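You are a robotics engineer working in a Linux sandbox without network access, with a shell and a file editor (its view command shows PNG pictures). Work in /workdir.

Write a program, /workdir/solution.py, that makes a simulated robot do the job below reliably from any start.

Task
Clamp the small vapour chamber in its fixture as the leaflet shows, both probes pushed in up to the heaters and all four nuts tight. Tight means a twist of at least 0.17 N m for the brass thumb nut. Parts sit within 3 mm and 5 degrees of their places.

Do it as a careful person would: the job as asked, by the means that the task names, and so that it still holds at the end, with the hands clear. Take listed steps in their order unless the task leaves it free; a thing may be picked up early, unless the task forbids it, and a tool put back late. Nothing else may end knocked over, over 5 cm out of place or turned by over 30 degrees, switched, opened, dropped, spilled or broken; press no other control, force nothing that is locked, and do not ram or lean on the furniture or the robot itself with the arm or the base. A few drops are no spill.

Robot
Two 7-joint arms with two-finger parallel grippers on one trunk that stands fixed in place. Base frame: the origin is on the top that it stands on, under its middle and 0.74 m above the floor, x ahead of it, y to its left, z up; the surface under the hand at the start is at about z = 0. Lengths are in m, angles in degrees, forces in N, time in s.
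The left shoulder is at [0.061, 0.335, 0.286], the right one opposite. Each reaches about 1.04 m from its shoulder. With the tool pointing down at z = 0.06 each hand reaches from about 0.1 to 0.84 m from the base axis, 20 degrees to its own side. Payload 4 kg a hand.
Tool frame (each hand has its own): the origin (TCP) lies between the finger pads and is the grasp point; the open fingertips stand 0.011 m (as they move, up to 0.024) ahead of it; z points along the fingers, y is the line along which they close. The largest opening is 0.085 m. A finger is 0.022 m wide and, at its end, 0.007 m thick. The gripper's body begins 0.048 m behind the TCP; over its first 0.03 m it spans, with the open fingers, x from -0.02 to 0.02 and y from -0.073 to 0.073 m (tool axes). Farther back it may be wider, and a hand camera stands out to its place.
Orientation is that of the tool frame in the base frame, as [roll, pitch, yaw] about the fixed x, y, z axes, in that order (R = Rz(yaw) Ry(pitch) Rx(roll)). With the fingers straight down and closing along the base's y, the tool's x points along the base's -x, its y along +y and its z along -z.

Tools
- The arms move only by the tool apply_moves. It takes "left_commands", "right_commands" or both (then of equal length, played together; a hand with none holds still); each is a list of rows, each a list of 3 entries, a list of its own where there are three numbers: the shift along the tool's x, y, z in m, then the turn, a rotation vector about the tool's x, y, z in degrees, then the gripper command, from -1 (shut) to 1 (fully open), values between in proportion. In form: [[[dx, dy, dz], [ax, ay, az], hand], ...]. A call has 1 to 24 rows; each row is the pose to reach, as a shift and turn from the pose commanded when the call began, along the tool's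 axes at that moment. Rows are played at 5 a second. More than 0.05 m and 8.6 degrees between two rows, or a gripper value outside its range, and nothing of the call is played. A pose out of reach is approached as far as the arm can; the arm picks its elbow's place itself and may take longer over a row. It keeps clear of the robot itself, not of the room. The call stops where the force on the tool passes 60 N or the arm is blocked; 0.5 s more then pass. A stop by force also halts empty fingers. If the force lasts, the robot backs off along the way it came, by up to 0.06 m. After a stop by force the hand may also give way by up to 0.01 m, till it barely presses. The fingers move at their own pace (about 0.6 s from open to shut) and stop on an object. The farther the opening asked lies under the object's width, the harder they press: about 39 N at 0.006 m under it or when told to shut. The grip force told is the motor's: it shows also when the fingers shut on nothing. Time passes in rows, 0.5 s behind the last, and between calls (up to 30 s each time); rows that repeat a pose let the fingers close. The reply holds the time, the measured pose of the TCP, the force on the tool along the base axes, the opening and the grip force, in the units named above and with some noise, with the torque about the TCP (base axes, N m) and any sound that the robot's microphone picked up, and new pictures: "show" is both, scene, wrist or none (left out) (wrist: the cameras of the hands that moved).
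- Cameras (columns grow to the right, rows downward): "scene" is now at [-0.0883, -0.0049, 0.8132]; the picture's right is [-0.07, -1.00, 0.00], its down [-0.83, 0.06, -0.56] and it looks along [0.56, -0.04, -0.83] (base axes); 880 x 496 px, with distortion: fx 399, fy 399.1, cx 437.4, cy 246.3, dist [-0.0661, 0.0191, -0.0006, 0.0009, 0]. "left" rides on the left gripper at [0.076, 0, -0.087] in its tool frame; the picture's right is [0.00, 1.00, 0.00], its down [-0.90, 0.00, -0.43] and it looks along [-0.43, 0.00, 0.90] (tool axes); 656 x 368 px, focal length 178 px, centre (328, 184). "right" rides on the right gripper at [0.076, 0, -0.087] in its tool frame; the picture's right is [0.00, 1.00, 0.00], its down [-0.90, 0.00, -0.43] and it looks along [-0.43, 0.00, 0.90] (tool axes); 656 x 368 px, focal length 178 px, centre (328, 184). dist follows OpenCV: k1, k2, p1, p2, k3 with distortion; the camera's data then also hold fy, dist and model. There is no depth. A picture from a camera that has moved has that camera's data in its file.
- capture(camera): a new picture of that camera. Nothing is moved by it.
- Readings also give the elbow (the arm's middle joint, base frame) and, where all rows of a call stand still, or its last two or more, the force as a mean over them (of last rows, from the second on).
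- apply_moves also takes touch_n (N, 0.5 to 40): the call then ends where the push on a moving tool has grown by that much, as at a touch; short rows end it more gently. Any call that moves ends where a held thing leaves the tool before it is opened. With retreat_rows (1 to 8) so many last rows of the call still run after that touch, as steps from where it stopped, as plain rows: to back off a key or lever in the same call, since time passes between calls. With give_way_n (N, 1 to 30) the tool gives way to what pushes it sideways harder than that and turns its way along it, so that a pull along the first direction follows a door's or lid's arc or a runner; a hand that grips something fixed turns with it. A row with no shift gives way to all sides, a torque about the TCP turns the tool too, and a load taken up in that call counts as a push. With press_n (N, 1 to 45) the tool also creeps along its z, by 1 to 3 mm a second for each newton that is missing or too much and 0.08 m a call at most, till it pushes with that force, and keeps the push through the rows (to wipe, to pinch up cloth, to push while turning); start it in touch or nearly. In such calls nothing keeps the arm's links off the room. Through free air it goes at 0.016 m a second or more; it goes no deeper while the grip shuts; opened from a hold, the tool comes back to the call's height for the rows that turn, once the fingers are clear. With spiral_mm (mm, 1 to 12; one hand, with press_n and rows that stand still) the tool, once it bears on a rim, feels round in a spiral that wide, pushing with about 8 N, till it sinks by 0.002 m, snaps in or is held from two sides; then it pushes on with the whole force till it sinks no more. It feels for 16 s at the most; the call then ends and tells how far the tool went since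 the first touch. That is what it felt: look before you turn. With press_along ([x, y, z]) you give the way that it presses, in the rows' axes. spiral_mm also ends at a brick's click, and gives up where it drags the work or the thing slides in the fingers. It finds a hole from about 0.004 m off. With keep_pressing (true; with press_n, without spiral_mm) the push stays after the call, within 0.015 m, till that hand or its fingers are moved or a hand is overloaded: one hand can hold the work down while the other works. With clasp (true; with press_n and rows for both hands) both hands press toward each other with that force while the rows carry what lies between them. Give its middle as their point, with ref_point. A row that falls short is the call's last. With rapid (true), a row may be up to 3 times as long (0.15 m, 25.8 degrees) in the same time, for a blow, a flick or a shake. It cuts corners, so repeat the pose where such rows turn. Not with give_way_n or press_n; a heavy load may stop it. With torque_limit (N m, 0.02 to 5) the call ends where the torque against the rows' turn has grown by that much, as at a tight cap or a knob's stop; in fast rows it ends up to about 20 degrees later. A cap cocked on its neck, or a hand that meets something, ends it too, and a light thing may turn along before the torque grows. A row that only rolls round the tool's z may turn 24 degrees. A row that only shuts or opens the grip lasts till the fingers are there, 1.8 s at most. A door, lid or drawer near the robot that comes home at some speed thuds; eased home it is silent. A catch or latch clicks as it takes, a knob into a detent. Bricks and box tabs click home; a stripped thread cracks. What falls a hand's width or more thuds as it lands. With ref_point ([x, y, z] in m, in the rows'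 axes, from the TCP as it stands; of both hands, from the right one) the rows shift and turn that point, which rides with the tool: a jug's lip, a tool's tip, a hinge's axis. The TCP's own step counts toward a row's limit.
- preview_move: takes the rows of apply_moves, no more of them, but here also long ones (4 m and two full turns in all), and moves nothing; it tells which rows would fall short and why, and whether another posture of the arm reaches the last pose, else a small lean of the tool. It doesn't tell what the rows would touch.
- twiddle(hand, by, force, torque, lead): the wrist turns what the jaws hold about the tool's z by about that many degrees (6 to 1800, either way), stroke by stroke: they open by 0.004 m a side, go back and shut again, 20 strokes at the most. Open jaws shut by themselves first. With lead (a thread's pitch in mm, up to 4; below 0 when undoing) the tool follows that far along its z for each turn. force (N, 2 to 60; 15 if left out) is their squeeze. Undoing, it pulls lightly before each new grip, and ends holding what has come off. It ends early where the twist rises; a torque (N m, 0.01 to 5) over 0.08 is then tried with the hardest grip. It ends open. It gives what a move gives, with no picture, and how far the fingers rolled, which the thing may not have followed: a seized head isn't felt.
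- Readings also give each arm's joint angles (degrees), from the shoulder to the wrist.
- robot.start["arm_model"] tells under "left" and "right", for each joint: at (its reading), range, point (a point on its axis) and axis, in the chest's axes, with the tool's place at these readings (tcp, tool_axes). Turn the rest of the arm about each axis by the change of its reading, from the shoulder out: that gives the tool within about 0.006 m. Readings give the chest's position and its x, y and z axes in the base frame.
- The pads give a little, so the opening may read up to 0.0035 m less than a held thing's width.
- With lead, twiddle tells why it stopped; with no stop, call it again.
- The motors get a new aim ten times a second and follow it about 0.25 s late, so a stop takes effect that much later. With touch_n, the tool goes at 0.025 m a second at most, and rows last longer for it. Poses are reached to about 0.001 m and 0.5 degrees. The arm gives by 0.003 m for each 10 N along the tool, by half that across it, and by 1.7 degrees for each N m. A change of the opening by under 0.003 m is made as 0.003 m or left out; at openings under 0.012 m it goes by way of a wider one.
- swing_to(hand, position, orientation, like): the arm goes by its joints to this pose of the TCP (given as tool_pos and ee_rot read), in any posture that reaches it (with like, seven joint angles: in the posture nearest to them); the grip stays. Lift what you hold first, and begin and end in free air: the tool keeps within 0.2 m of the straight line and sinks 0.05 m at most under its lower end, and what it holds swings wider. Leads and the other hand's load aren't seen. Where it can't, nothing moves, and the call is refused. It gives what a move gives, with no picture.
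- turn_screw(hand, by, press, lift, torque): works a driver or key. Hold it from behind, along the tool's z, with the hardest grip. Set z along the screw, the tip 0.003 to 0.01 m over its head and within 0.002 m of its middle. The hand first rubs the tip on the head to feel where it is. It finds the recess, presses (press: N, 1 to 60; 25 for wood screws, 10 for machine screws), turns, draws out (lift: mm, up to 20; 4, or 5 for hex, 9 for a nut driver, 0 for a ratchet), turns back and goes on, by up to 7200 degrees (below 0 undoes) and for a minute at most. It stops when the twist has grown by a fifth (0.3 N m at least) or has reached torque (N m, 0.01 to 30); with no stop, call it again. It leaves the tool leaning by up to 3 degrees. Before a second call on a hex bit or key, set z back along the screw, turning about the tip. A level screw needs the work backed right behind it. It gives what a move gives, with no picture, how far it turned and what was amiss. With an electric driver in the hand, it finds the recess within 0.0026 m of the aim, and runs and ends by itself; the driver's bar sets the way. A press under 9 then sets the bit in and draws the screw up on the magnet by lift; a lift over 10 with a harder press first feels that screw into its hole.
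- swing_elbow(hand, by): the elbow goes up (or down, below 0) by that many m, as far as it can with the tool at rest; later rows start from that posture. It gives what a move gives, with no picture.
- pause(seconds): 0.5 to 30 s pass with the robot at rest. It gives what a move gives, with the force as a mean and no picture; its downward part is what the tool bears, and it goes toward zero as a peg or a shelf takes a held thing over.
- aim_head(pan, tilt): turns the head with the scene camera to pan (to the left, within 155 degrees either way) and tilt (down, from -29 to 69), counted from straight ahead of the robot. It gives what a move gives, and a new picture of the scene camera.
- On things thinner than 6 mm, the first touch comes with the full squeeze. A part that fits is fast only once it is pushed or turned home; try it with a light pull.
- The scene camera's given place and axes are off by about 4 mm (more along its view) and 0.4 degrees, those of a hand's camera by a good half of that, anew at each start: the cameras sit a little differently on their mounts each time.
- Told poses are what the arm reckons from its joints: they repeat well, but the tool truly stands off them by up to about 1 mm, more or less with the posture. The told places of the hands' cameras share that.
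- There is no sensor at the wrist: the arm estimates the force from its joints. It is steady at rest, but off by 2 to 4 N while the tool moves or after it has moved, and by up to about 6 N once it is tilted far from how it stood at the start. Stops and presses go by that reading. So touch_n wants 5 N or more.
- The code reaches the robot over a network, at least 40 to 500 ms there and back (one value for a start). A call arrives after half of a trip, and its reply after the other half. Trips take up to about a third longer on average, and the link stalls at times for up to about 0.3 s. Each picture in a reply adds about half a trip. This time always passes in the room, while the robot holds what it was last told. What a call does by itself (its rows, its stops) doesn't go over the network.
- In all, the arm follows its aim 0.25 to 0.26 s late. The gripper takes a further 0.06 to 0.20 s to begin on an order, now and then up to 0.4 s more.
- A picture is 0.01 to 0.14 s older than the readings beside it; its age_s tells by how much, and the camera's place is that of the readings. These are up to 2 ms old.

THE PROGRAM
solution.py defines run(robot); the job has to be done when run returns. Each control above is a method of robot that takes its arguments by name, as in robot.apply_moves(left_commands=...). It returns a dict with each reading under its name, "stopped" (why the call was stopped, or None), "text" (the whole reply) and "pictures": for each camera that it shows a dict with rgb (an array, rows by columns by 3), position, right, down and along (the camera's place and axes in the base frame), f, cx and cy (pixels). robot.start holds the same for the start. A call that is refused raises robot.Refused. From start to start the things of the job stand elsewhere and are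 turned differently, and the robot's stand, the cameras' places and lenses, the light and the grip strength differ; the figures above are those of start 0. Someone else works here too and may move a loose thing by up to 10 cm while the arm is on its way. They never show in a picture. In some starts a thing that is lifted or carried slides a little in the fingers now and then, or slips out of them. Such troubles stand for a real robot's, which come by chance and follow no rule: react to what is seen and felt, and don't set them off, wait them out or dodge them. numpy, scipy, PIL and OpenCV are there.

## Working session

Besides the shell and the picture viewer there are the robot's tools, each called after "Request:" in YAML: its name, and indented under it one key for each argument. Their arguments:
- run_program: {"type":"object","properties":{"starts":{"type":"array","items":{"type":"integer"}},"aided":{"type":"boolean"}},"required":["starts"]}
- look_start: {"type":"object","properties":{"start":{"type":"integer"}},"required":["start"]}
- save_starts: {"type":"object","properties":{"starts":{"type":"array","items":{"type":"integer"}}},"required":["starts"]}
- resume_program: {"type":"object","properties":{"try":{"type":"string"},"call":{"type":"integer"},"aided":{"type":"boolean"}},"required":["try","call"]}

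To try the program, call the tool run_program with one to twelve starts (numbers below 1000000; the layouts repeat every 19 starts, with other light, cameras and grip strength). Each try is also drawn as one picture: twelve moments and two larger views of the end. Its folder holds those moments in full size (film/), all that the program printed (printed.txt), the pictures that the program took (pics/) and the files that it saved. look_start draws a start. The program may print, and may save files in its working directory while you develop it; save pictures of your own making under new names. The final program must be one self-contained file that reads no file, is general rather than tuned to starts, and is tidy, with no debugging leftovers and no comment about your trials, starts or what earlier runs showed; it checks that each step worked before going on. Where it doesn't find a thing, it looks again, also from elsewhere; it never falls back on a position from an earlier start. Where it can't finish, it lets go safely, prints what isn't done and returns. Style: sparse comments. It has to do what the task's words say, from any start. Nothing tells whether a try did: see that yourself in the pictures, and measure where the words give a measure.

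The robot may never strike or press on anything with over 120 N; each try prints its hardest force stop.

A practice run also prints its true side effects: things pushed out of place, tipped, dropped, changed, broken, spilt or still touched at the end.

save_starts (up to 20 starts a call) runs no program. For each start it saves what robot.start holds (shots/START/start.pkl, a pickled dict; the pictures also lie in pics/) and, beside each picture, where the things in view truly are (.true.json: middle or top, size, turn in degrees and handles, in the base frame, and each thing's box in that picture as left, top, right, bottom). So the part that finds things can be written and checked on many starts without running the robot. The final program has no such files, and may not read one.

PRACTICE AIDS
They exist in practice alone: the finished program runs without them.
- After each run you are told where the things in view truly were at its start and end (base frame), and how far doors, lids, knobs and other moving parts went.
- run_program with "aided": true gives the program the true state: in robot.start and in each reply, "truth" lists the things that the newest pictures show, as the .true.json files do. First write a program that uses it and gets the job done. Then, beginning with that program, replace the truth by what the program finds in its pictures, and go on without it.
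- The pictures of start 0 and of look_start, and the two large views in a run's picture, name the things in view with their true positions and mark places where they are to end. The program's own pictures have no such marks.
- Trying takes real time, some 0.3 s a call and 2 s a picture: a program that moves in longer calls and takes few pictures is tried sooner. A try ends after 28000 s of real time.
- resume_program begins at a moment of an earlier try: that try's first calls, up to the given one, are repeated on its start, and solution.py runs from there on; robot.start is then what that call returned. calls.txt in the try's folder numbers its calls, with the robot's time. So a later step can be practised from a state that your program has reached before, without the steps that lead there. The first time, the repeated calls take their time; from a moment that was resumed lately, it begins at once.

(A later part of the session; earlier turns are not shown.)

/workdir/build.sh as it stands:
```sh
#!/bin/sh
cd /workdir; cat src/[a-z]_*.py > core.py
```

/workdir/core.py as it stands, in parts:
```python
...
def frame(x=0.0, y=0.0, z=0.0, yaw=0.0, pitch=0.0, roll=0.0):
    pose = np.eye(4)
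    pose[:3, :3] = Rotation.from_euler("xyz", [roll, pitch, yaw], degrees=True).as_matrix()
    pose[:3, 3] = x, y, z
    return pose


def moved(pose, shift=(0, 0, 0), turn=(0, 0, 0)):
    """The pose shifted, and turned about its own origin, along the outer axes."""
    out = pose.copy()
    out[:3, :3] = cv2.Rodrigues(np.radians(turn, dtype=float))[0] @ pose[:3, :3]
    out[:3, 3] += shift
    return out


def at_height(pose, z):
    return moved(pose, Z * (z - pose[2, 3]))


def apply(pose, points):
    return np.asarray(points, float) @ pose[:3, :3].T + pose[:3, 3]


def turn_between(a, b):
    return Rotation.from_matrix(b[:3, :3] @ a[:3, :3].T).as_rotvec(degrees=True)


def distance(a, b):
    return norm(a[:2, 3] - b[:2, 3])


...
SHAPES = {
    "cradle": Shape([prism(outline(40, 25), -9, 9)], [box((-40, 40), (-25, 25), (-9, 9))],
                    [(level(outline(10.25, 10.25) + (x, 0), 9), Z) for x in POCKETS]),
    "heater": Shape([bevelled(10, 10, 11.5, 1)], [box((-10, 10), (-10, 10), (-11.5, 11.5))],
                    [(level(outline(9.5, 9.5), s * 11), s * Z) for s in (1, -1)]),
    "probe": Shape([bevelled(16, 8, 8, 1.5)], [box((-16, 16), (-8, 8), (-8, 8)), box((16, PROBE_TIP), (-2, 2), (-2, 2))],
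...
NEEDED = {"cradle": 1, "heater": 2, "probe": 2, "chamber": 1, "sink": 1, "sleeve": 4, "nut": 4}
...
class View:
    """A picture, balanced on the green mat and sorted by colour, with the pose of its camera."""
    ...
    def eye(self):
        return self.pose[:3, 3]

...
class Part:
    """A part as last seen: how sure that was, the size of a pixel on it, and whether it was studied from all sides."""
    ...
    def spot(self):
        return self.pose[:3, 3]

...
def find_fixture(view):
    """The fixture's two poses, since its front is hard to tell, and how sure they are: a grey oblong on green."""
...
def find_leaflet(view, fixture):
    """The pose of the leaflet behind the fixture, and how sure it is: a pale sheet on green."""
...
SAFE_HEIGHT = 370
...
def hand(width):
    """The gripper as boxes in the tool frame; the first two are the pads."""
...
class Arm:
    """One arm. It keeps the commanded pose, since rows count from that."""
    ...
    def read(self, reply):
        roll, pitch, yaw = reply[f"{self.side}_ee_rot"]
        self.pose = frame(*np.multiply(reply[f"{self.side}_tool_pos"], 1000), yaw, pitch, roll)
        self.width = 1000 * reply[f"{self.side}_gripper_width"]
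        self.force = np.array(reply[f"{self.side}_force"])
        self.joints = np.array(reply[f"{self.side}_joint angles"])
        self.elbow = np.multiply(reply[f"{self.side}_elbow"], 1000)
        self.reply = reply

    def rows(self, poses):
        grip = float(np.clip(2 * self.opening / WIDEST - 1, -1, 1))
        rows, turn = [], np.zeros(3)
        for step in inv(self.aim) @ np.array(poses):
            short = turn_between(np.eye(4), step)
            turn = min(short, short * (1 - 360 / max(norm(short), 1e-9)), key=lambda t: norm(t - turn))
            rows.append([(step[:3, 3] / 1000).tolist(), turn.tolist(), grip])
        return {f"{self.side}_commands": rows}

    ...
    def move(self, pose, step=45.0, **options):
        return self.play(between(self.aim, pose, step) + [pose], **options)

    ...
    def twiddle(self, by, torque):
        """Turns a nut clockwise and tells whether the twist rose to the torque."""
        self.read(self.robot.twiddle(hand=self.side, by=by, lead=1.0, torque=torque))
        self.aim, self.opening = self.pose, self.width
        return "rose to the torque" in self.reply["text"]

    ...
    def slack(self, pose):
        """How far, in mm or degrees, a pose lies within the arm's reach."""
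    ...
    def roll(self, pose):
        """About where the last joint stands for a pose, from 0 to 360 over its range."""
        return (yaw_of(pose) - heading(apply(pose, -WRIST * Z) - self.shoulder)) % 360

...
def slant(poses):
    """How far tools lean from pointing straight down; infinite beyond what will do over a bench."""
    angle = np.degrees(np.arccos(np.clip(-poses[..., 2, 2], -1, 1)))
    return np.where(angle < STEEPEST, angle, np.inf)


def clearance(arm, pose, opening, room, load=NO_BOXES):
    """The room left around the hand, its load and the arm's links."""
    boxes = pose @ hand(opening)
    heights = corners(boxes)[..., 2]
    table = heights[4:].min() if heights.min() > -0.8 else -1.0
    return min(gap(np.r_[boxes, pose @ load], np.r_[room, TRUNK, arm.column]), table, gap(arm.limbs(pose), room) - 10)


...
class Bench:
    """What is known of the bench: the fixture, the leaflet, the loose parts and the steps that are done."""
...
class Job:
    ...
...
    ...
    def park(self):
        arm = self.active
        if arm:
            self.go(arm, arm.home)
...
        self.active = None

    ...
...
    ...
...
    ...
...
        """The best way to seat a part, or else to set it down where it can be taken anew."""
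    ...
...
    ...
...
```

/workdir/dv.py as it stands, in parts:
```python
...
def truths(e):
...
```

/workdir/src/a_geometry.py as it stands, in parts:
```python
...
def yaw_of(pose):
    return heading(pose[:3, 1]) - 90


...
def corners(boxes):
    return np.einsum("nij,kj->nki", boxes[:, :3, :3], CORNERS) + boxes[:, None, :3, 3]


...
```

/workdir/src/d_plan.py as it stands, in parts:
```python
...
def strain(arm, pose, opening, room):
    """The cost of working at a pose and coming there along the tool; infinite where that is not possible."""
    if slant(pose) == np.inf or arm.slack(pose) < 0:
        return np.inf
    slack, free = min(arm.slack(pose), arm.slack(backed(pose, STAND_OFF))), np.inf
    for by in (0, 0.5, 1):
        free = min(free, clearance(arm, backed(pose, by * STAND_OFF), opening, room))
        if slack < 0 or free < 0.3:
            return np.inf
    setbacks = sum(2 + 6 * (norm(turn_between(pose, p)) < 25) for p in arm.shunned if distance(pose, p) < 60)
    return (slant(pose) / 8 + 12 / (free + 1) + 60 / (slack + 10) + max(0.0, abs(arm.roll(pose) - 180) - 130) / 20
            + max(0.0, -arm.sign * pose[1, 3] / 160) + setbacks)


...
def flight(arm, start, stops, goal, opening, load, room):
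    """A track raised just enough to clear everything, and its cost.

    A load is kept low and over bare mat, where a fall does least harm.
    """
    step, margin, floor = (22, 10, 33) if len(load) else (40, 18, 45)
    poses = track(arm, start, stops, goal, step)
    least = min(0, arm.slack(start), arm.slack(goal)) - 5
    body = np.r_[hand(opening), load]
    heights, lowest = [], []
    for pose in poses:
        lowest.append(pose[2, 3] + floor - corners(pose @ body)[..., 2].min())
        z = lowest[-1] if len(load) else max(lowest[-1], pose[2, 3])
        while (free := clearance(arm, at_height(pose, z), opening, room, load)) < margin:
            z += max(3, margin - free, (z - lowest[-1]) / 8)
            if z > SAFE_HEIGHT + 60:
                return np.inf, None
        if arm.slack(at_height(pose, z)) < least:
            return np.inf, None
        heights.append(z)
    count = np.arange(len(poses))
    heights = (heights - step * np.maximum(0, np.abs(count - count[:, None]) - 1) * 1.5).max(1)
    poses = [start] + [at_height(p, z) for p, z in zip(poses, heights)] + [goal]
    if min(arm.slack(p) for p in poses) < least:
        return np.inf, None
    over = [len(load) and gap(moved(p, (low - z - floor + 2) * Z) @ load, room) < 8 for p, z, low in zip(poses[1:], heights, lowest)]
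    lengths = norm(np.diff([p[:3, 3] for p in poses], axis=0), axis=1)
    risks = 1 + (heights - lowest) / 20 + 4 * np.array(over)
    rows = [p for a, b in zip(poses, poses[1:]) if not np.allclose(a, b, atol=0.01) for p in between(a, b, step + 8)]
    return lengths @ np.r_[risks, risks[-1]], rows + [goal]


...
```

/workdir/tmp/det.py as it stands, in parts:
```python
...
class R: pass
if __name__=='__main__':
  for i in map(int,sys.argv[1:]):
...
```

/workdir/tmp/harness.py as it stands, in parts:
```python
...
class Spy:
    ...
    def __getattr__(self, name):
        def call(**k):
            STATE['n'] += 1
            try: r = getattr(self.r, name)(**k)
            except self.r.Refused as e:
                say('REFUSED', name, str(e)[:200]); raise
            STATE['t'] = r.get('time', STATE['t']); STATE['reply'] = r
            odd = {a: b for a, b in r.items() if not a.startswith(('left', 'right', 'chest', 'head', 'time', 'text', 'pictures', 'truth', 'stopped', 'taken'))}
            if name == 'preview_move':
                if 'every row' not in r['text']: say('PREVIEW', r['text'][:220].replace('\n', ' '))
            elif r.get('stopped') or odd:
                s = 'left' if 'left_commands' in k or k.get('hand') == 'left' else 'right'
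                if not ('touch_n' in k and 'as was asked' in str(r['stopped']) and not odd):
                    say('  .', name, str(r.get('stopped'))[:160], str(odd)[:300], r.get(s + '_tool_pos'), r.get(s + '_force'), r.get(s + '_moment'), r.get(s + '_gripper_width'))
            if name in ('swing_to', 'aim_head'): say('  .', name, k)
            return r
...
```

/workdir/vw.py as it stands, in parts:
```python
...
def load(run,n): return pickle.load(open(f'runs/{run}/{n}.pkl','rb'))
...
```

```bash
        """The parts that lie astray on the fixture, the topmost first."""
        return sorted((p for p in self.loose if p.studied and self.on_fixture(p.spot, 15)), key=lambda p: -p.spot[2])

    def standing_out(self, part, step):
        """How far a part that has entered a seat still stands out of it; None if it has not entered."""
        seat, way = self.seat(step), self.way(step)
        offset = part.spot - seat[:3, 3]
        out = offset @ way
        turn = norm(turn_between(nearest_twin(part.kind, part.pose, seat), seat))
        entered = part.kind == step.kind and turn < (7 if SYMMETRY[part.kind] else 12) and norm(offset - out * way) < 2.5
        return out if entered and -3 < out < step.depth + 1 else None

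    def alike(self, kind):
        """The known things that could be taken for a part of this kind."""
        same = [step for step in self.done if COLOUR[step.kind] == COLOUR[kind]]
        boxes = [self.fitted(same)] + [p.boxes for p in self.loose if p.score > 0.55 and (p.on_mat or p.kind != kind)]
        if kind == "sleeve":
            boxes += [self.fixture @ PLATE.boxes, self.leaflet @ LEAFLET.boxes[:1], self.fixture @ REST]
        return np.concatenate(boxes + [self.fixture @ REST] * (kind == "sink"))

    def sits(self, step, view):
        """Whether a picture shows the part in its seat; None if it cannot tell."""
        seat, shape = self.seat(step), SHAPES[step.kind]
        view = view.behind(self.fitted([s for s in self.done if STEPS.index(s) > STEPS.index(step)]))
        if view.sees(upper_face(step.kind, seat)).mean() < 0.6:
            return None
        pose = fit(shape, seat, [view], (1.5, 1.5, 0, 0, 0, 1.5), 2)
        return support(shape, pose, view) > 0.3 and distance(pose, seat) < 2.5

    def free_spots(self, part):
        """Spots of bare mat where a part can be set down, those on its way to the fixture first."""
        room, size = self.room(part), norm(part.shape.half[:2]) + 25
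        spots = [apply(self.fixture, s) for s in lattice(360, 30) - 23 * X if -200 < s[0] < 100]
        for spot in sorted(spots, key=lambda s: norm(s - part.spot) + 1.3 * norm(s - self.fixture[:3, 3])):
            rim = spot + level(np.r_[circle(size, 12), circle(size / 2, 6)], 0)
            if (self.open_mat(spot) and gap(frame(*spot)[None] @ box((-size, size), (-size, size), (0, 30)), room) > 5
                    and any((view.sees(rim) & view.has("mat", rim)).mean() > 0.9 for view in self.views)):
                yield spot
E
python3 - <<'E'
p='/workdir/src/b_vision.py'; s=open(p).read()
s=s.replace('''    def shows_in(self, view):
        return view.sees(apply(self.pose, self.shape.half * CORNERS[1::2])).all()
''','''    def gone(self, view):
        """Whether a view shows bare mat in its place."""
        points = np.r_[upper_face(self.kind, self.pose), self.spot + level(circle(3 * view.pixel(self.spot), 8), 0)]
        seen = view.sees(points)
        return view.pixel(self.spot) < 2.6 and seen.mean() > 0.7 and view.has("mat", points[seen]).mean() > 0.85
''')
s=s.replace('''def recognise(''','''def seen_again(part, view):
    """A known part as a closer view shows it. One that was studied keeps the way it lies."""
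    freedom = steady(part.kind, part.pose) if part.on_mat else (1, 1, 0.3, 0.5, 0.5, 2)
    again = reading(part.kind, fit(part.shape, part.pose, [view], freedom), view)
    again.studied = part.studied and again.score > 0.4 * part.score
    return again


def recognise(''')
open(p,'w').write(s)
E
cat > src/f_job.py <<'E'


# ---------------------------------------------------------------- the job

TWIST = 0.3
STUDY_SIGHTS = ((-0.25, 0), (0.1, 0.65), (-0.3, -0.7))


class Plan:
    """An arm takes a part from pick to place: the seat of the step, or without a step a spot on the mat."""

    def __init__(self, cost, arm, part, grasp, pick, place, step=None):
        self.cost, self.arm, self.part, self.grasp = cost, arm, part, grasp
        self.pick, self.place, self.step = pick, place, step
        self.held = inv(grasp.offset)
        self.entered, self.route = False, []


class Job:
    def __init__(self, robot):
        self.robot = robot
        self.arms = [Arm(robot, side) for side in ("left", "right")]
        self.active, self.bench = None, None
        self.fixtures = {}
        self.disturbed = False

    # ------------------------------------------------------------ getting about

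    def room(self, arm, without=None):
        other = self.arms[arm is self.arms[0]]
        pose = other.home if other is self.active else other.aim
        boxes = np.r_[pose @ hand(WIDEST), other.limbs(pose), other.column]
        return np.r_[boxes, self.bench.room(without)] if self.bench else boxes

    def route(self, arm, start, goal, opening, load, without=None):
        """A way that is free and that the robot's own preview passes."""
        found = routes(arm, start, goal, opening, load, self.room(arm, without))
        return next((poses for poses in itertools.islice(found, 5) if arm.reaches(poses)), None)

    def go(self, arm, goal, route=None):
        """Takes an arm through free air to a pose. The other arm goes home first."""
        if self.active not in (arm, None):
            self.park()
        self.active = arm
        if arm in self.fixtures:
            self.bench.fixture = self.fixtures[arm]
        route = route or self.route(arm, arm.aim, goal, round(arm.holding or arm.opening), arm.load)
        if route is None and not arm.holding and self.straighten(arm):
            route = self.route(arm, arm.aim, goal, round(arm.opening), NO_BOXES)
        arrived = route is not None and arm.play(route)
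        arm.check_load()
        if not arrived:
            arm.shunned.append(goal)
            raise Trouble(f"the {arm.side} arm " + ("was stopped on its way" if route else "finds no way"))
        if norm((arm.aim - arm.pose)[:3, 3]) > 1.5:
            arm.settle(goal, 1)

    def straighten(self, arm):
        """Rises above everything and swings home into a plain posture."""
        outward = arm.aim[:2, 3] - arm.shoulder[:2]
        above = tool(*(arm.shoulder[:2] + 460 * outward / norm(outward)), SAFE_HEIGHT, yaw_of(arm.aim))
        for high in (arm.home, above, at_height(arm.aim, SAFE_HEIGHT)):
            route = self.route(arm, arm.aim, high, round(arm.opening), NO_BOXES)
            if route and arm.play(route):
                arm.swing(arm.home)
                return True
        return False

    def park(self):
        arm = self.active
        if arm:
            self.go(arm, arm.home)
            if arm.joints[1] < 0 or max(abs(arm.joints[2]), abs(arm.joints[4])) > 60:
                arm.swing(arm.home)
        self.active = None

    # ------------------------------------------------------------ looking

    def scene(self, pan=None, tilt=None):
        self.park()
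        reply = self.robot.capture(camera="scene") if pan is None else self.robot.aim_head(pan=pan, tilt=tilt)
        return View(reply["pictures"]["scene"], np.concatenate([arm.pose @ hand(WIDEST) for arm in self.arms]))

    def look_at(self, arm, spot, height, sight=STUDY_SIGHTS[0], unlike=()):
        """A picture of a spot from so high above it, with the hand turned otherwise than in the given views."""
        poses = [pose for pose in vantages(arm, spot, height, sight, self.room(arm))
                 if all(abs(wrap(yaw_of(pose) - yaw_of(view.tool))) > 75 for view in unlike)]
        arm.opening = WIDEST
        for pose in poses[:9:3]:
            with contextlib.suppress(Trouble):
                self.go(arm, pose)
                return arm.look()
        raise Trouble(f"the {arm.side} hand cannot look there")

    def views_of(self, spot, height, sights):
        """Pictures of a spot along these lines of sight, by whichever hand gets there."""
        for arm in sorted(self.arms, key=lambda a: abs(norm((a.shoulder - spot)[:2]) - 480) - 120 * (a is self.active)):
            views = []
            for sight in sights:
                with contextlib.suppress(Trouble):
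                    views.append(self.look_at(arm, spot, height, sight))
            if len(views) >= min(2, len(sights)):
                return views
        return []

    def survey(self):
        for arm in self.arms:
            arm.move(at_height(arm.aim, SAFE_HEIGHT))
        for arm in self.arms:
            self.go(arm, arm.home)
        for aim in ((), (0, 60), (-35, 55), (35, 55), (0, 42)):
            scene = self.scene(*aim)
            poses, sure = find_fixture(scene)
            if sure > 0.45:
                break
        else:
            raise Trouble("the fixture is not to be seen")
        leaflets = [find_leaflet(scene, pose) for pose in poses]
        front = int(leaflets[1][1] > leaflets[0][1])
        self.bench = Bench(poses[front], leaflets[front][0])
        self.bench.note(scene)
        for arm in self.arms:
            self.gauge(arm)

    def gauge(self, arm):
        """Measures the fixture with this arm's own camera, from three sides."""
        pose, views = self.bench.fixture, []
        for height in (300, 220, 220):
            views.append(self.look_at(arm, apply(pose, -23 * X), height, unlike=views))
            if len(views) == 1:
                guesses = [pose @ frame(yaw=a) for a in (-3, -1.5, 0, 1.5, 3)]
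                pose = fit(PLATE, best_match(PLATE, guesses, lattice(30, 2), views[0]), views)
        pose = fit(PLATE, pose, views, (3, 3, 1, 0, 0, 2), reach=2)
        if min(support(PLATE, pose, view) for view in views) < 0.45:
            raise Trouble("the fixture cannot be measured")
        self.bench.fixture = self.fixtures[arm] = pose
        self.bench.leaflet = fit(LEAFLET, self.bench.leaflet, views, (10, 10, 0, 0, 0, 2), reach=6)
        for view in views:
            self.bench.note(view)

    def glance(self, spot, height=260):
        for view in self.views_of(spot * (1, 1, 0), height, STUDY_SIGHTS[:1]):
            self.bench.note(view)

    def locate(self, kind, spot):
        """Studies from several sides where a part lies near a spot, and how."""
        bench, part, views = self.bench, None, []
        for _ in range(2):
            top = 40 if bench.on_fixture(spot, 40) else 0
            views += self.views_of(np.r_[spot[:2], top], 185, STUDY_SIGHTS)
            screens = np.r_[bench.fitted(bench.done), bench.fixture @ np.r_[PLATE.boxes[:1], PLATE.screens]]
            part = views and study(kind, spot, [view.behind(screens) for view in views[-3:]], bench.alike(kind))
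            if not part or norm((part.spot - spot)[:2]) < 70:
                break
            spot = part.spot
        if part and part.score > 0.2:
            bench.add(part)
            for step in bench.open_steps(kind):
                out = bench.standing_out(part, step)
                if out is not None and out < 1.3 and not step.thread:
                    bench.forget(part)
                    bench.done.append(step)
        for view in views:
            bench.note(view)

    def search(self, kind, last=None):
        """The loose parts of a kind; looks further and further afield till one is known."""
        bench = self.bench
        looks = [(self.glance, last, 280)] if last is not None else []
        looks += [(lambda *aim: bench.note(self.scene(*aim)), *aim) for aim in ((0, 60), (-35, 62), (35, 62), (0, 45))]
        spots = [apply(bench.fixture, (x, y, 0)) for y in (330, -330, 0) for x in (-200, 100)]
        looks += [(self.glance, spot) for spot in spots if bench.open_mat(spot)]
        looks += [(self.locate, kind, bench.fixture[:3, 3])]
        for look, *where in looks + [(lambda: None,)]:
            for clue in bench.candidates(kind)[:4]:
                if clue in bench.loose and -0.35 < bench.trust(clue) <= bench.trust(bench.candidates(kind)[0]) < 0.15:
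                    self.glance(clue.spot, 200)
                    if not any(p.overlaps(clue) and p.merit > 0.15 for p in bench.candidates(kind)):
                        bench.duds += [(kind, clue.spot)] * 2
            parts = [p for p in bench.candidates(kind) if bench.trust(p) >= 0.15]
            if parts:
                return parts[:len(bench.open_steps(kind))]
            look(*where)
        raise Trouble(f"no {kind} is to be found")

    def audit(self):
        """Looks whether all that was fitted is still in its seat, and where the rest has gone."""
        bench = self.bench
        views = self.views_of(apply(bench.fixture, (-23, 0, 40)), 200, STUDY_SIGHTS)
        verdicts = {step: [bench.sits(step, view) for view in views] for step in bench.done}
        amiss = [step for step, seen in verdicts.items() if False in seen and True not in seen]
        for step in amiss[::-1]:
            print(f"The {step.name} is not seen in its seat.")
            bench.done.remove(step)
            self.locate(step.kind, bench.seat(step)[:3, 3])
        self.disturbed = False

    # ------------------------------------------------------------ planning

    def plan(self, part, step):
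        """The best way to seat a part, or else to set it down where it can be taken anew."""
        plan = None
        for other in self.bench.open_steps(step.kind):
            if (out := self.bench.standing_out(part, other)) is not None:
                plan = self.plan_on(part, other, out)
        if part.kind == step.kind and part.upright:
            plan = self.plan_direct(part, step, fine_grasps(part.kind), part)
        return plan or self.plan_relay(part)

    def plan_direct(self, part, step, grasps, without):
        plans = []
        for arm, grasp in itertools.product(self.arms, grasps):
            room = self.room(arm, without)
            picks = options(arm, part.kind, part.pose, grasp, grasp.opening, room)
            puts = options(arm, part.kind, self.bench.seat(step), grasp, grasp.release, room) if picks else []
            for (a, pick), (b, place) in itertools.product(picks, puts):
                spin = abs(arm.roll(pick @ grasp.offset) - arm.roll(place @ grasp.offset))
                plans.append(Plan(a + b + spin / 200 + (arm is not self.active), arm, part, grasp, pick, place, step))
        return min(plans, key=lambda p: p.cost, default=None)

    def plan_on(self, part, step, out):
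        """A way to take hold of a part that has entered its seat, to bring it home."""
        shift = out * self.bench.way(step)
        plans = [Plan(cost + (arm is not self.active), arm, part, grasp, pick, moved(pick, -shift), step)
                 for arm, grasp in itertools.product(self.arms, fine_grasps(part.kind))
                 for cost, pick in options(arm, part.kind, moved(self.bench.seat(step), shift), grasp, grasp.release, self.room(arm, part))]
        for plan in plans:
            plan.entered = True
        return min(plans, key=lambda p: p.cost, default=None)

    def places(self, part, stance):
        """Poses on the mat for a part in that stance; upright ones are such that it can be fitted from there."""
        step = self.bench.open_steps(part.kind)[0]
        upright = stance[2, 2] > 0.5
        for spot in itertools.islice(self.bench.free_spots(part), 0, 60, 4):
            for yaw in range(0, SYMMETRY[part.kind] or 1 if upright else 180, 45):
                place = frame(*spot, yaw) @ frame(z=part.shape.rest_height(stance)) @ stance
                if not upright or self.plan_direct(Part(part.kind, place), step, fine_grasps(part.kind)[:2], part):
                    yield place

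    def plan_relay(self, part):
        """A way to move a part to a better spot: upright if that can be done in one go, or else on its side."""
        kind, best = part.kind, None
        for stance in [np.eye(4)] + [LYING, inv(LYING)] * (kind not in ("probe", "chamber", "sink")):
            places = list(itertools.islice(self.places(part, stance), 16))
            ways = [(grasp.cost + (lean + slant(twins(kind, stance) @ grasp.offset).min()) / 8, grasp, pick)
                    for grasp in rough_grasps(kind)
                    for pick, lean in zip(twins(kind, part.pose), slant(twins(kind, part.pose) @ grasp.offset))]
            rooms = {arm: self.room(arm, part) for arm in self.arms}
            for least, grasp, pick in sorted((w for w in ways if w[0] < np.inf), key=lambda w: w[0]):
                if best and best.cost < least + 8:
                    break
                for arm, room in rooms.items():
                    cost = grasp.cost + strain(arm, pick @ grasp.offset, grasp.opening, room) + (arm is not self.active)
                    if cost < (best.cost - 2 if best else np.inf):
                        put, place = self.best_place(arm, part, grasp, places)
                        if cost + put < (best.cost if best else np.inf):
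                            best = Plan(cost + put, arm, part, grasp, pick, place)
            if best:
                return best
        return None

    def best_place(self, arm, part, grasp, places):
        room, found = self.room(arm, part), []
        for n, place in enumerate(places):
            found += [(cost + n / 8, twin) for cost, twin in options(arm, part.kind, place, grasp, grasp.opening, room)]
            if len(found) > 3:
                break
        return min(found, key=lambda f: f[0], default=(np.inf, None))

    def hover(self, plan):
        """Where the tool pauses before the part goes into its place."""
        before = self.bench.way(plan.step) * (plan.step.depth + 10) if plan.step else 25 * Z
        return moved(plan.place @ inv(plan.held), before)

    # ------------------------------------------------------------ handling

    def approach(self, step):
        """Brings a hand over the next part to be moved, till a close look agrees with the plan."""
        bench, last = self.bench, None
        for _ in range(10):
            parts = bench.strays()[:1] or self.search(step.kind, last)
            if not bench.open_steps(step.kind):
                raise Trouble(f"the {step.kind} is in its seat already")
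            if last is not None:
                parts.sort(key=lambda p: norm(p.spot - last))
            plan = next(filter(None, (self.plan(part, step) for part in parts)), None)
            part = plan.part if plan else parts[0]
            last = part.spot
            if plan:
                arm, before = plan.arm, bench.fixture
                arm.opening = min(WIDEST, max(55, plan.grasp.width + 30))
                self.go(arm, backed(plan.pick @ plan.grasp.offset, STAND_OFF))
                if plan.step:
                    plan.place = bench.fixture @ inv(before) @ plan.place
                view = arm.look()
                seen = [p for p in bench.note(view) if p.kind == part.kind and p.overlaps(part) and (p.studied or p.score > 0.55)]
                if seen and self.agrees(plan, seen[0], view):
                    return plan
                if seen or part.gone(view):
                    continue
            bench.duds.append((part.kind, part.spot))
            bench.forget(part)
            self.locate(part.kind, part.spot)
        raise Trouble(f"no {step.kind} can be taken")

    def agrees(self, plan, part, view):
        """Whether the plan suits a part as it is seen now; if so, the plan is brought up to date."""
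        arm, kind, grasp = plan.arm, part.kind, plan.grasp
        self.bench.add(part)
        pose = part.pose
        if part.on_mat:
            pose = at_height(pose, self.bench.fixture[2, 3] + part.shape.rest_height(pose))
            pose = fit(part.shape, pose, [view], steady(kind, pose), 1.5)
        if plan.entered:
            out = self.bench.standing_out(part, plan.step)
            pose = pose if out is None else moved(plan.place, out * self.bench.way(plan.step))
        pick = nearest_twin(kind, pose, plan.pick)
        if distance(pick, plan.pick) > 8 or norm(turn_between(pick, plan.pick)) > 12:
            return False
        plan.part, plan.pick = part, pick
        goal = pick @ grasp.offset
        if strain(arm, goal, grasp.release if plan.entered else grasp.opening, self.room(arm, part)) == np.inf:
            return False
        if not plan.entered:
            plan.route = self.route(arm, moved(goal, 12 * Z), self.hover(plan), grasp.width, plan.held @ part.shape.boxes, part)
        if plan.route is None or not arm.reaches([goal, plan.place @ grasp.offset][:1 + plan.entered]):
            arm.shunned += [goal, plan.place @ grasp.offset]
            return False
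        return True

    def take(self, plan):
        arm, grasp, kind = plan.arm, plan.grasp, plan.part.kind
        goal = plan.pick @ grasp.offset
        self.bench.forget(plan.part)
        arm.opening = grasp.release if plan.entered else grasp.opening
        arm.move(backed(goal, STAND_OFF - 8), 8)
        arm.feel(goal, 12)
        if norm((arm.pose - goal)[:3, 3]) > 3:
            arm.shunned.append(goal)
            raise Trouble(f"the fingers met something above the {kind}")
        arm.settle(goal, 0.7)
        plan.held[[0, 2], 3] = (inv(arm.pose) @ plan.pick)[[0, 2], 3]
        arm.grip(0)
        if not -3.5 < arm.width - grasp.width < 2 and (plan.step or abs(arm.width - grasp.width) > 6):
            arm.shunned.append(goal)
            raise Trouble(f"the fingers closed to {arm.width:.0f} mm on the {kind}")
        arm.load, arm.holding = plan.held @ plan.part.shape.boxes, arm.width
        self.check_hold(plan)

    def carry(self, plan):
        arm = plan.arm
        free = arm.move(moved(arm.aim, 12 * Z), 6, touch_n=20)
        arm.check_load()
        if not free:
            raise Trouble(f"the {plan.part.kind} is stuck")
        self.go(arm, self.hover(plan), plan.route and plan.route[:-1] + [self.hover(plan)])

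    def check_hold(self, plan):
        """Looks how the part sits between the fingers."""
        view, shape = plan.arm.look(), plan.part.shape
        plan.arm.check_load()
        seen = inv(view.tool) @ fit(shape, view.tool @ plan.held, [view], (3, 1, 0, 0, 0, 0), 2, view.tool[:3, :3])
        plan.held[0, 3] += 0.4 * (seen - plan.held)[0, 3]

    def push(self, plan, aside=(0, 0, 0)):
        """Feels the held part home, and tells whether it got there."""
        arm, way = plan.arm, self.bench.way(plan.step)
        goal = moved(plan.place @ inv(plan.held), plan.step.thread * way + aside)
        if (arm.pose - goal)[:3, 3] @ way > -1:
            arm.feel(moved(goal, -3 * way), 8, 3.8)
        arm.check_load()
        return (arm.pose - goal)[:3, 3] @ way < 1.5

    def insert(self, plan):
        """Puts the held part into its seat; where it does not enter, a little to one side or the other."""
        arm, step = plan.arm, plan.step
        way = self.bench.way(step)
        if plan.entered and self.push(plan):
            return
        across = self.bench.fixture[:3, 1] if step.kind == "probe" else np.cross(plan.place[:3, :3] @ plan.held[1, :3], way)
        for a, b in ((0, 0), (1.2, 0), (-1.2, 0), (0, 1), (0, -1)):
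            if a or b or plan.entered:
                arm.feel(moved(arm.aim, way * ((self.hover(plan) - arm.aim)[:3, 3] @ way)), 20)
            self.check_hold(plan)
            aside = a * across + b * np.cross(way, across)
            arm.settle(moved(plan.place @ inv(plan.held), way * (step.depth + 1.5) + aside))
            if self.push(plan, aside):
                return
        arm.feel(moved(arm.aim, way * ((self.hover(plan) - arm.aim)[:3, 3] @ way)), 20)
        arm.shunned.append(plan.place @ plan.grasp.offset)
        raise Trouble(f"the {step.name} does not go in")

    def screw(self, plan):
        """Runs a nut down its stud till it is tight on its sleeve."""
        arm = plan.arm
        arm.load, arm.holding = NO_BOXES, 0
        if not any(arm.twiddle(1080, TWIST) for _ in range(5)):
            raise Trouble(f"the {plan.step.name} does not get tight")

    def set_down(self, plan):
        arm = plan.arm
        arm.feel(moved(plan.place @ inv(plan.held), -6 * Z), 7)
        arm.check_load()
        self.let_go(arm, max(plan.grasp.opening, arm.width + 10))
        self.bench.add(Part(plan.part.kind, plan.place, 0.6))

    def let_go(self, arm, opening):
        arm.load, arm.holding = NO_BOXES, 0
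        arm.grip(min(WIDEST, opening))
        arm.feel(backed(arm.aim, 12), 20)
        arm.move(backed(arm.aim, STAND_OFF - 12), 12)

    def put_aside(self, plan):
        """Sets the held part down on the mat, or failing that on what is under it."""
        arm, part = plan.arm, Part(plan.part.kind, plan.arm.pose @ plan.held)
        stance = np.eye(4) if plan.step else frame(yaw=-yaw_of(plan.place)) @ moved(plan.place, -plan.place[:3, 3])
        places = list(itertools.islice(self.places(part, stance), 16))
        plan.step = None
        for _ in range(3):
            plan.place = self.best_place(arm, part, plan.grasp, places)[1]
            with contextlib.suppress(Trouble):
                if arm.holding and plan.place is not None:
                    self.go(arm, self.hover(plan))
                    return self.set_down(plan)
        if arm.holding:
            arm.feel(moved(arm.aim, -part.spot[2] * Z), 7)
        self.release(plan)

    def release(self, plan):
        """Gets the hand clear of a part that it has lost or missed, and finds the part again."""
        arm = plan.arm
        spot = (arm.pose @ plan.held)[:3, 3]
        self.disturbed |= self.bench.on_fixture(spot, 40)
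        self.let_go(arm, max(arm.opening, arm.width + 5))
        self.locate(plan.part.kind, spot)

    def do(self, step):
        """Moves one part: into its seat, or to where it can be taken better."""
        plan = self.approach(step)
        arm, step = plan.arm, plan.step
        self.disturbed |= self.bench.on_fixture(plan.part.spot, 15) and not plan.entered
        try:
            self.take(plan)
            if not plan.entered:
                self.carry(plan)
            if not step:
                return self.set_down(plan)
            self.insert(plan)
            if step.thread:
                self.screw(plan)
        except Trouble as trouble:
            print(f"Trying again: {trouble}.")
            self.disturbed |= self.bench.on_fixture(arm.pose[:3, 3])
            return self.put_aside(plan) if arm.holding else self.release(plan)
        self.let_go(arm, max(plan.grasp.release, arm.opening))
        if self.bench.sits(step, arm.look()):
            self.bench.done.append(step)
        else:
            self.locate(step.kind, plan.place[:3, 3])

    def build(self):
        """Works through the open steps in their order, as long as there is headway."""
        bench, tries = self.bench, collections.Counter()
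        while steps := bench.open_steps():
            tries[steps[0]] += 1
            if tries[steps[0]] > 12:
                raise Trouble(f"the {steps[0].name} does not get into its seat")
            try:
                if self.disturbed and not bench.strays():
                    self.audit()
                else:
                    self.do(steps[0])
            except Trouble as trouble:
                print(f"Trying again: {trouble}.")
                tries[steps[0]] += 2
            if steps[0] in bench.done:
                bench.duds = []
                for arm in self.arms:
                    arm.shunned = []

    def work(self):
        self.survey()
        self.build()
        for step in STEPS:
            if step.thread:
                self.bench.done.remove(step)
                self.bench.add(Part(step.kind, self.bench.seat(step), 0.5, studied=True))
                self.build()
        self.audit()
        self.build()


def run(robot):
    job = Job(robot)
    try:
        job.work()
        print("The stack is built and clamped.")
    except Trouble as trouble:
        steps = job.bench.open_steps() if job.bench else STEPS
        print(f"Not finished, since {trouble}. Not done: {', '.join(step.name for step in steps)}.")
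    with contextlib.suppress(Trouble):
        job.park()
E
sed -i 's/^import copy$/import collections\nimport contextlib\nimport copy/' src/a_geometry.py; sh build.sh; python3 -c "
import core,time
for k in core.NEEDED:
    t=time.time(); g=core.rough_grasps(k); print(k,len(g),round(time.time()-t,1))"
```

```text
cradle 670 0.2
heater 1110 0.3
probe 544 0.2
chamber 1015 0.3
sink 324 0.2
sleeve 466 0.2
nut 444 0.2
```

```bash
cd /workdir && cat > tmp/mock.py <<'E'
import sys; sys.path.insert(0,'/workdir')
from dv import *
import core, time
def layout(n):
    f=f'/workdir/tmp/lay{n}.pkl'
    if os.path.exists(f): return pickle.load(open(f,'rb'))
    best=None; parts={}
    for k in (n,n+19,n+38):
        s=pickle.load(open(f'/workdir/shots/{k}/start.pkl','rb')); v=View(s['pictures']['scene'])
        poses,sure=find_fixture(v); L=[find_leaflet(v,p) for p in poses]; i=int(L[1][1]>L[0][1])
        if best is None or sure>best[0]: best=(sure,poses[i],L[i][0])
        for g in glob.glob(f'/workdir/shots/{k}/pics/*.true.json'):
            t=json.load(open(g)); t=t if isinstance(t,list) else t.get('things',t)
            for kind,P,_ in truths(dict(truth=t)):
                if kind in NEEDED: parts[(kind,tuple(np.round(P[:2,3]/25)))]=(kind,P)
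    out=[]
    for kind,P in parts.values():
        if all(distance(P,Q)>15 for _,Q in out): out.append((kind,at_height(P,SHAPES[kind].half[2]) if kind!='chamber' else P))
    r=(best[1],best[2],out); pickle.dump(r,open(f,'wb')); return r
class Fake:
    class Refused(Exception): pass
    def __init__(s,n):
        s.start=pickle.load(open(f'/workdir/shots/{n}/start.pkl','rb')); s.state=dict(s.start); s.t=0; s.job=None; s.path=[]
        s.P={d:Arm(s,d).pose for d in ('left','right')}
    def reply(s,d):
        P=s.P[d]; arm=s.job.arms[d=='right']
        s.state.update({d+'_tool_pos':P[:3,3]/1e3,d+'_ee_rot':Rotation.from_matrix(P[:3,:3]).as_euler('xyz',degrees=True),'stopped':None,'text':'rose to the torque',
          d+'_joint angles':[0,20,0,90,0,60,arm.sign*(180-arm.roll(P))]}); return dict(s.state)
    def apply_moves(s,**k):
        d='left' if 'left_commands' in k else 'right'; P0=s.P[d]; last=P0
        for sh,tu,g in k[d+'_commands']:
            P=P0@moved(np.eye(4),np.multiply(sh,1e3),tu); assert norm((P-last)[:3,3])<50.01 and norm(turn_between(P,last))<8.6,(norm((P-last)[:3,3]),norm(turn_between(P,last)))
            last=P; s.t+=.2; s.path.append((d,P,s.job.arms[d=='right'].holding))
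        s.P[d]=last; s.t+=.7; w=(g+1)*42.5; s.state[d+'_gripper_width']=(w if w>1 else s.plan.grasp.width)/1e3; return s.reply(d)
    def preview_move(s,**k): return {}
    def twiddle(s,hand,**k): s.state[hand+'_gripper_width']=.033; return s.reply(hand)
    def swing_to(s,hand,position,orientation,like): print('SWING'); s.P[hand]=frame(*np.multiply(position,1e3),*orientation[::-1]); return s.reply(hand)
class Dummy:
    def sees(s,p): return np.ones(len(p),bool)
    def has(s,c,p): return np.ones(len(p),bool)
def look(arm): d=Dummy(); d.tool=arm.pose; return d
Arm.look=look; Bench.note=lambda s,v:list(s.loose); Bench.sits=lambda *a:True; Job.check_hold=lambda *a:None; core.fit=lambda shape,pose,*a,**k:pose; Part.gone=lambda *a:False
Job.locate=lambda s,kind,spot:print('LOCATE',kind,spot)
take=Job.take
def t2(s,plan):
    s.robot.plan=plan
    if not plan.step or plan.cost>22 or VERBOSE: print('  ',plan.part.kind,plan.part.spot[:2].round(),plan.arm.side,'cost %.1f'%plan.cost,'tilt',slant(plan.pick@plan.grasp.offset).round(),slant(plan.place@plan.grasp.offset).round(),'w',plan.grasp.width,'to',plan.step.name if plan.step else plan.place[:3,3].round(),'rows',len(plan.route))
    take(s,plan)
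Job.take=t2; VERBOSE=0
def make(n):
    F,Lf,parts=layout(n); r=Fake(n); j=Job(r); r.job=j
    for arm in j.arms: arm.move(at_height(arm.aim,SAFE_HEIGHT))
    for arm in j.arms: j.go(arm,arm.home)
    j.park(); j.bench=Bench(F,Lf); j.bench.views=[Dummy()]; j.bench.loose=[Part(k,P) for k,P in parts]
    return j
if __name__=='__main__':
  for n in map(int,sys.argv[1:]):
    t=time.process_time(); j=make(n); print('layout',n,len(j.bench.loose))
    try:
        for arm in j.arms:
            vs=[]
            for h in (300,220,220): vs.append(j.look_at(arm,apply(j.bench.fixture,-23*X),h,unlike=vs))
        j.build(); print('   audit views',len(j.views_of(apply(j.bench.fixture, (-23, 0, 40)), 200, STUDY_SIGHTS))); j.park()
    except Trouble as e: print('FAILED',e)
    print('   robot',round(j.robot.t),'cpu',round(time.process_time()-t)); pickle.dump((j.robot.path,j.bench.fixture,j.bench.leaflet),open(f'/workdir/tmp/path{n}.pkl','wb'))
E
(timeout 550 python3 tmp/mock.py 0 2 4 6 8 10 12 14 16 18 > tmp/m0.txt 2>&1 & timeout 550 python3 tmp/mock.py 1 3 5 7 9 11 13 15 17 > tmp/m1.txt 2>&1; wait); cat tmp/m0.txt tmp/m1.txt | cut -c1-200 | head -120
```

```text
layout 0 15
   heater [925. -48.] left cost 18.4 tilt 45.0 45.0 w 20 to [665. 105.  12.] rows 19
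   audit views 3
   robot 473 cpu 25
layout 2 15
   audit views 3
   robot 444 cpu 22
layout 4 15
SWING
Trying again: the left arm finds no way.
SWING
Trying again: the left arm finds no way.
SWING
Trying again: the left arm finds no way.
SWING
Trying again: the left arm finds no way.
FAILED the probe 2 does not get into its seat
   robot 156 cpu 17
layout 6 15
   audit views 3
   robot 424 cpu 22
layout 8 15
SWING
Trying again: the right arm finds no way.
   audit views 3
   robot 462 cpu 24
layout 10 15
   chamber [353. 191.] left cost 7.7 tilt 0.0 0.0 w 50 to [288. 160.   2.] rows 36
   audit views 3
   robot 457 cpu 23
layout 12 15
   audit views 3
   robot 439 cpu 21
layout 14 15
   audit views 3
   robot 430 cpu 21
layout 16 15
   audit views 3
   robot 434 cpu 21
layout 18 15
   chamber [396. 147.] left cost 9.4 tilt 0.0 0.0 w 50 to [288. 124.   2.] rows 34
   nut [ 171. -398.] left cost 14.4 tilt 15.0 15.0 w 25 to [ 288. -236.    8.] rows 41
   audit views 3
   robot 528 cpu 27
layout 1 15
   chamber [751. -18.] right cost 13.9 tilt 15.0 15.0 w 80 to [320.  64.   2.] rows 34
   sink [ 866. -177.] right cost 14.5 tilt 15.0 15.0 w 49 to [260.  62.   4.] rows 39
   audit views 3
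   robot 495 cpu 27
layout 3 15
SWING
Trying again: the left arm finds no way.
SWING
Trying again: the left arm finds no way.
SWING
Trying again: the left arm finds no way.
SWING
Trying again: the left arm finds no way.
FAILED the nut 1 does not get into its seat
   robot 335 cpu 25
layout 5 15
SWING
Trying again: the right arm finds no way.
SWING
Trying again: the left arm finds no way.
   nut [ 152. -297.] right cost 17.4 tilt 30.0 30.0 w 25 to [ 266. -270.    8.] rows 11
SWING
Trying again: the left arm finds no way.
SWING
Trying again: the left arm finds no way.
SWING
Trying again: the left arm finds no way.
SWING
Trying again: the left arm finds no way.
FAILED the nut 3 does not get into its seat
   robot 440 cpu 40
layout 7 15
   audit views 3
   robot 489 cpu 20
layout 9 15
   cradle [900.  90.] left cost 14.9 tilt 30.0 30.0 w 80 to [246.  87.   9.] rows 38
   sink [ 833. -114.] right cost 12.4 tilt 30.0 30.0 w 76 to [247. 117.   4.] rows 39
   audit views 3
   robot 488 cpu 26
layout 11 15
   chamber [359. 225.] left cost 7.6 tilt 0.0 0.0 w 50 to [288. 220.   2.] rows 17
   audit views 3
   robot 475 cpu 23
layout 13 15
   chamber [258.  49.] right cost 6.1 tilt 0.0 0.0 w 80 to [315. -42.   2.] rows 9
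   nut [799.   3.] left cost 12.9 tilt 15.0 15.0 w 25 to [673.  30.   8.] rows 11
   nut [822. 286.] left cost 10.9 tilt 15.0 15.0 w 25 to [639. 149.   8.] rows 22
   nut [ 857. -125.] right cost 15.4 tilt 30.0 30.0 w 25 to [645. -31.   8.] rows 15
   audit views 3
   robot 522 cpu 28
layout 15 15
   cradle [ 55. 181.] right cost 12.5 tilt 15.0 15.0 w 50 to [202. 284.   9.] rows 13
SWING
Trying again: the right arm finds no way.
SWING
Trying again: the right arm finds no way.
SWING
Trying again: the right arm finds no way.
SWING
Trying again: the right arm finds no way.
FAILED the cradle does not get into its seat
   robot 129 cpu 17
layout 17 15
   audit views 3
   robot 441 cpu 20
```

```bash
cd /workdir && cat > tmp/mock2.py <<'E'
import sys; sys.path.insert(0,'/workdir/tmp')
from mock import *
route=Job.route
def r2(s,arm,start,goal,opening,load,without=None):
    r=route(s,arm,start,goal,opening,load,without)
    if r is None:
        room=s.room(arm,without)
        print('NOWAY',arm.side,len(load),start[:3,3].round(),round(yaw_of(start)),slant(start).round(),'->',goal[:3,3].round(),round(yaw_of(goal)),slant(goal).round(),'slack',round(arm.slack(start)),round(arm.slack(goal)),'clear',round(clearance(arm,start,opening,room,load)),round(clearance(arm,goal,opening,room,load)),'roll',round(arm.roll(goal)))
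        if not len(load) and s.stop: raise KeyboardInterrupt
    return r
Job.route=r2; Job.stop=True
for n in map(int,sys.argv[1:]):
    j=make(n); print('layout',n)
    try: j.build()
    except KeyboardInterrupt: pass
E
(python3 tmp/mock2.py 4 8 15 > tmp/m0.txt 2>&1 & python3 tmp/mock2.py 3 5 > tmp/m1.txt 2>&1; wait); cat tmp/m0.txt tmp/m1.txt | cut -c1-200 | head -60
```

```text
layout 4
NOWAY left 0 [305.  26.  88.] -180 0.0 -> [ 212. -319.   75.] -247 0.0 slack 75 48 clear 20 6 roll 190
layout 8
NOWAY right 0 [297.  30.  88.] 0 0.0 -> [100. -82.  75.] -233 0.0 slack 75 19 clear 20 13 roll 46
layout 15
   cradle [ 55. 181.] right cost 13.5 tilt 15.0 15.0 w 50 to [202. 284.   9.] rows 13
NOWAY right 0 [218. 284.  65.] -180 15.0 -> [202. 284.  74.] -180 0.0 slack 59 75 clear 20 6 roll 103
layout 3
NOWAY left 0 [430. 560. 370.] -150 0.0 -> [ 186. -266.   78.] -198 0.0 slack 63 56 clear 20 4 roll 240
layout 5
NOWAY right 0 [ 430. -560.  370.] -210 0.0 -> [130. -27.  74.] -240 0.0 slack 63 75 clear 20 16 roll 43
```

```bash
cd /workdir && python3 - <<'E'
p='src/d_plan.py'; s=open(p).read()
a=s.index('    least = min(0, arm.slack(start), arm.slack(goal)) - 5'); b=s.index('    count = np.arange(len(poses))')
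s=s[:a]+'''    least = min(0, arm.slack(start), arm.slack(goal)) - 5
    ends = [(max(clearance(arm, moved(end, up * Z), opening, room, load) for up in (0, 20, 40)), end) for end in (start, goal)]
    body = np.r_[hand(opening), load]
    heights, lowest = [], []
    for pose in poses:
        lowest.append(pose[2, 3] + floor - corners(pose @ body)[..., 2].min())
        z = lowest[-1] if len(load) else max(lowest[-1], pose[2, 3])
        while z > lowest[-1] + 25 and arm.slack(at_height(pose, z + 60)) < least > arm.slack(at_height(pose, z + 25)):
            z -= 25
        needed = min([margin] + [free - 1 + 0.1 * distance(pose, end) for free, end in ends])
        while (free := clearance(arm, at_height(pose, z), opening, room, load)) < needed:
            z += max(3, needed - free, (z - lowest[-1]) / 8)
            if z > SAFE_HEIGHT + 60:
                return np.inf, None
        if arm.slack(at_height(pose, z)) < least:
            return np.inf, None
        heights.append(z)
'''+s[b:]
s=s.replace("-arm.sign * pose[1, 3] / 160","-arm.sign * pose[1, 3] / 100")
s=s.replace("arm.slack(at_height(pose, z + 60)) < least > arm.slack(at_height(pose, z + 25))","arm.slack(at_height(pose, z + 25)) < least")
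open(p,'w').write(s)
E
sh build.sh
(timeout 550 python3 tmp/mock.py 0 2 4 6 8 10 12 14 16 18 > tmp/m0.txt 2>&1 & timeout 550 python3 tmp/mock.py 1 3 5 7 9 11 13 15 17 > tmp/m1.txt 2>&1; wait); cat tmp/m0.txt tmp/m1.txt | grep -v "audit views 3\|robot 4" | cut -c1-200 | head -120
```

```text
layout 0 15
   heater [925. -48.] left cost 18.5 tilt 45.0 45.0 w 20 to [665. 105.  12.] rows 19
layout 2 15
layout 4 15
Trying again: no probe can be taken.
Trying again: no probe can be taken.
Trying again: no probe can be taken.
Trying again: no probe can be taken.
FAILED the probe 2 does not get into its seat
layout 6 15
layout 8 15
layout 10 15
   chamber [353. 191.] left cost 7.7 tilt 0.0 0.0 w 50 to [288. 160.   2.] rows 36
layout 12 15
layout 14 15
layout 16 15
layout 18 15
   chamber [396. 147.] left cost 9.4 tilt 0.0 0.0 w 50 to [288. 124.   2.] rows 34
   nut [ 171. -398.] left cost 16.7 tilt 15.0 15.0 w 25 to [ 288. -236.    8.] rows 16
   robot 508 cpu 25
layout 1 15
   chamber [751. -18.] right cost 14.1 tilt 15.0 15.0 w 80 to [320.  64.   2.] rows 34
   sink [ 866. -177.] right cost 14.2 tilt 15.0 15.0 w 49 to [260.  62.   4.] rows 39
layout 3 15
   nut [ 227. -426.] right cost 13.6 tilt 15.0 15.0 w 25 to [ 364. -352.    8.] rows 37
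layout 5 15
   nut [ 152. -297.] left cost 16.0 tilt 15.0 15.0 w 25 to [ 266. -270.    8.] rows 12
layout 7 15
layout 9 15
   cradle [900.  90.] left cost 14.9 tilt 30.0 30.0 w 80 to [246.  87.   9.] rows 38
   sink [ 833. -114.] right cost 12.8 tilt 30.0 30.0 w 76 to [247. 117.   4.] rows 39
layout 11 15
   chamber [359. 225.] left cost 7.6 tilt 0.0 0.0 w 50 to [288. 220.   2.] rows 17
layout 13 15
   chamber [258.  49.] right cost 6.2 tilt 0.0 0.0 w 80 to [315. -42.   2.] rows 9
   nut [799.   3.] left cost 12.9 tilt 15.0 15.0 w 25 to [673.  30.   8.] rows 11
   nut [822. 286.] left cost 10.9 tilt 15.0 15.0 w 25 to [639. 149.   8.] rows 22
   nut [ 857. -125.] right cost 15.4 tilt 30.0 30.0 w 25 to [645. -31.   8.] rows 15
   robot 534 cpu 25
layout 15 15
   cradle [ 55. 181.] right cost 14.0 tilt 15.0 15.0 w 50 to [202. 284.   9.] rows 22
Trying again: no cradle can be taken.
Trying again: no cradle can be taken.
Trying again: no cradle can be taken.
Trying again: no cradle can be taken.
FAILED the cradle does not get into its seat
   robot 339 cpu 52
layout 17 15
```

```bash
cd /workdir && (timeout 100 python3 tmp/mock2.py 4 2>&1 | head -5 > tmp/m0.txt & timeout 100 python3 tmp/mock2.py 15 2>&1 | head -7 > tmp/m1.txt ; wait); cat tmp/m0.txt tmp/m1.txt | cut -c1-200; python3 - <<'E'
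import sys; sys.path.insert(0,'/workdir/tmp')
from mock import *
for n in (4,15):
    F,L,P=layout(n); print(F[:3,3],yaw_of(F),L[:3,3],[(k,p[:2,3].round().tolist(),round(yaw_of(p))) for k,p in P if k in('probe','cradle')])
E
```

```text
layout 4
NOWAY left 2 [ 212. -319.   39.] -247 0.0 -> [276. -14.  40.] 0 0.0 slack 52 75 clear 11 0 roll 59
NOWAY left 2 [ 212. -319.   39.] -67 0.0 -> [276. -14.  40.] -180 0.0 slack 52 75 clear 11 0 roll 239
NOWAY left 2 [ 212. -319.   39.] -247 0.0 -> [276. -14.  40.] 0 0.0 slack 52 75 clear 11 0 roll 59
NOWAY left 2 [ 212. -319.   39.] -67 0.0 -> [276. -14.  40.] -180 0.0 slack 52 75 clear 11 0 roll 239
layout 15
   cradle [ 55. 181.] right cost 15.0 tilt 15.0 15.0 w 50 to [202. 284.   9.] rows 22
NOWAY right 1 [202. 284.  38.] -90 0.0 -> [375.  14.  83.] -90 0.0 slack 75 75 clear 12 10 roll 222
NOWAY right 1 [202. 284.  38.] 90 0.0 -> [375.  14.  83.] 90 0.0 slack 75 75 clear 12 10 roll 42
NOWAY right 1 [202. 284.  38.] -90 0.0 -> [375.  14.  83.] -90 0.0 slack 75 75 clear 12 10 roll 222
NOWAY right 1 [202. 284.  38.] 90 0.0 -> [375.  14.  83.] 90 0.0 slack 75 75 clear 12 10 roll 42
NOWAY right 1 [202. 284.  38.] -90 0.0 -> [375.  14.  83.] -90 0.0 slack 75 75 clear 12 10 roll 222
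[375.   6.   0.] 0.0 [523.  -6.   0.] [('cradle', [238.0, 166.0], 37), ('probe', [234.0, -136.0], -130), ('probe', [212.0, -319.0], -247)]
[375.  14.   0.] 0.0 [475.  14.   0.] [('cradle', [55.0, 181.0], 7), ('probe', [155.0, 75.0], -167), ('probe', [554.0, -273.0], -11)]
```

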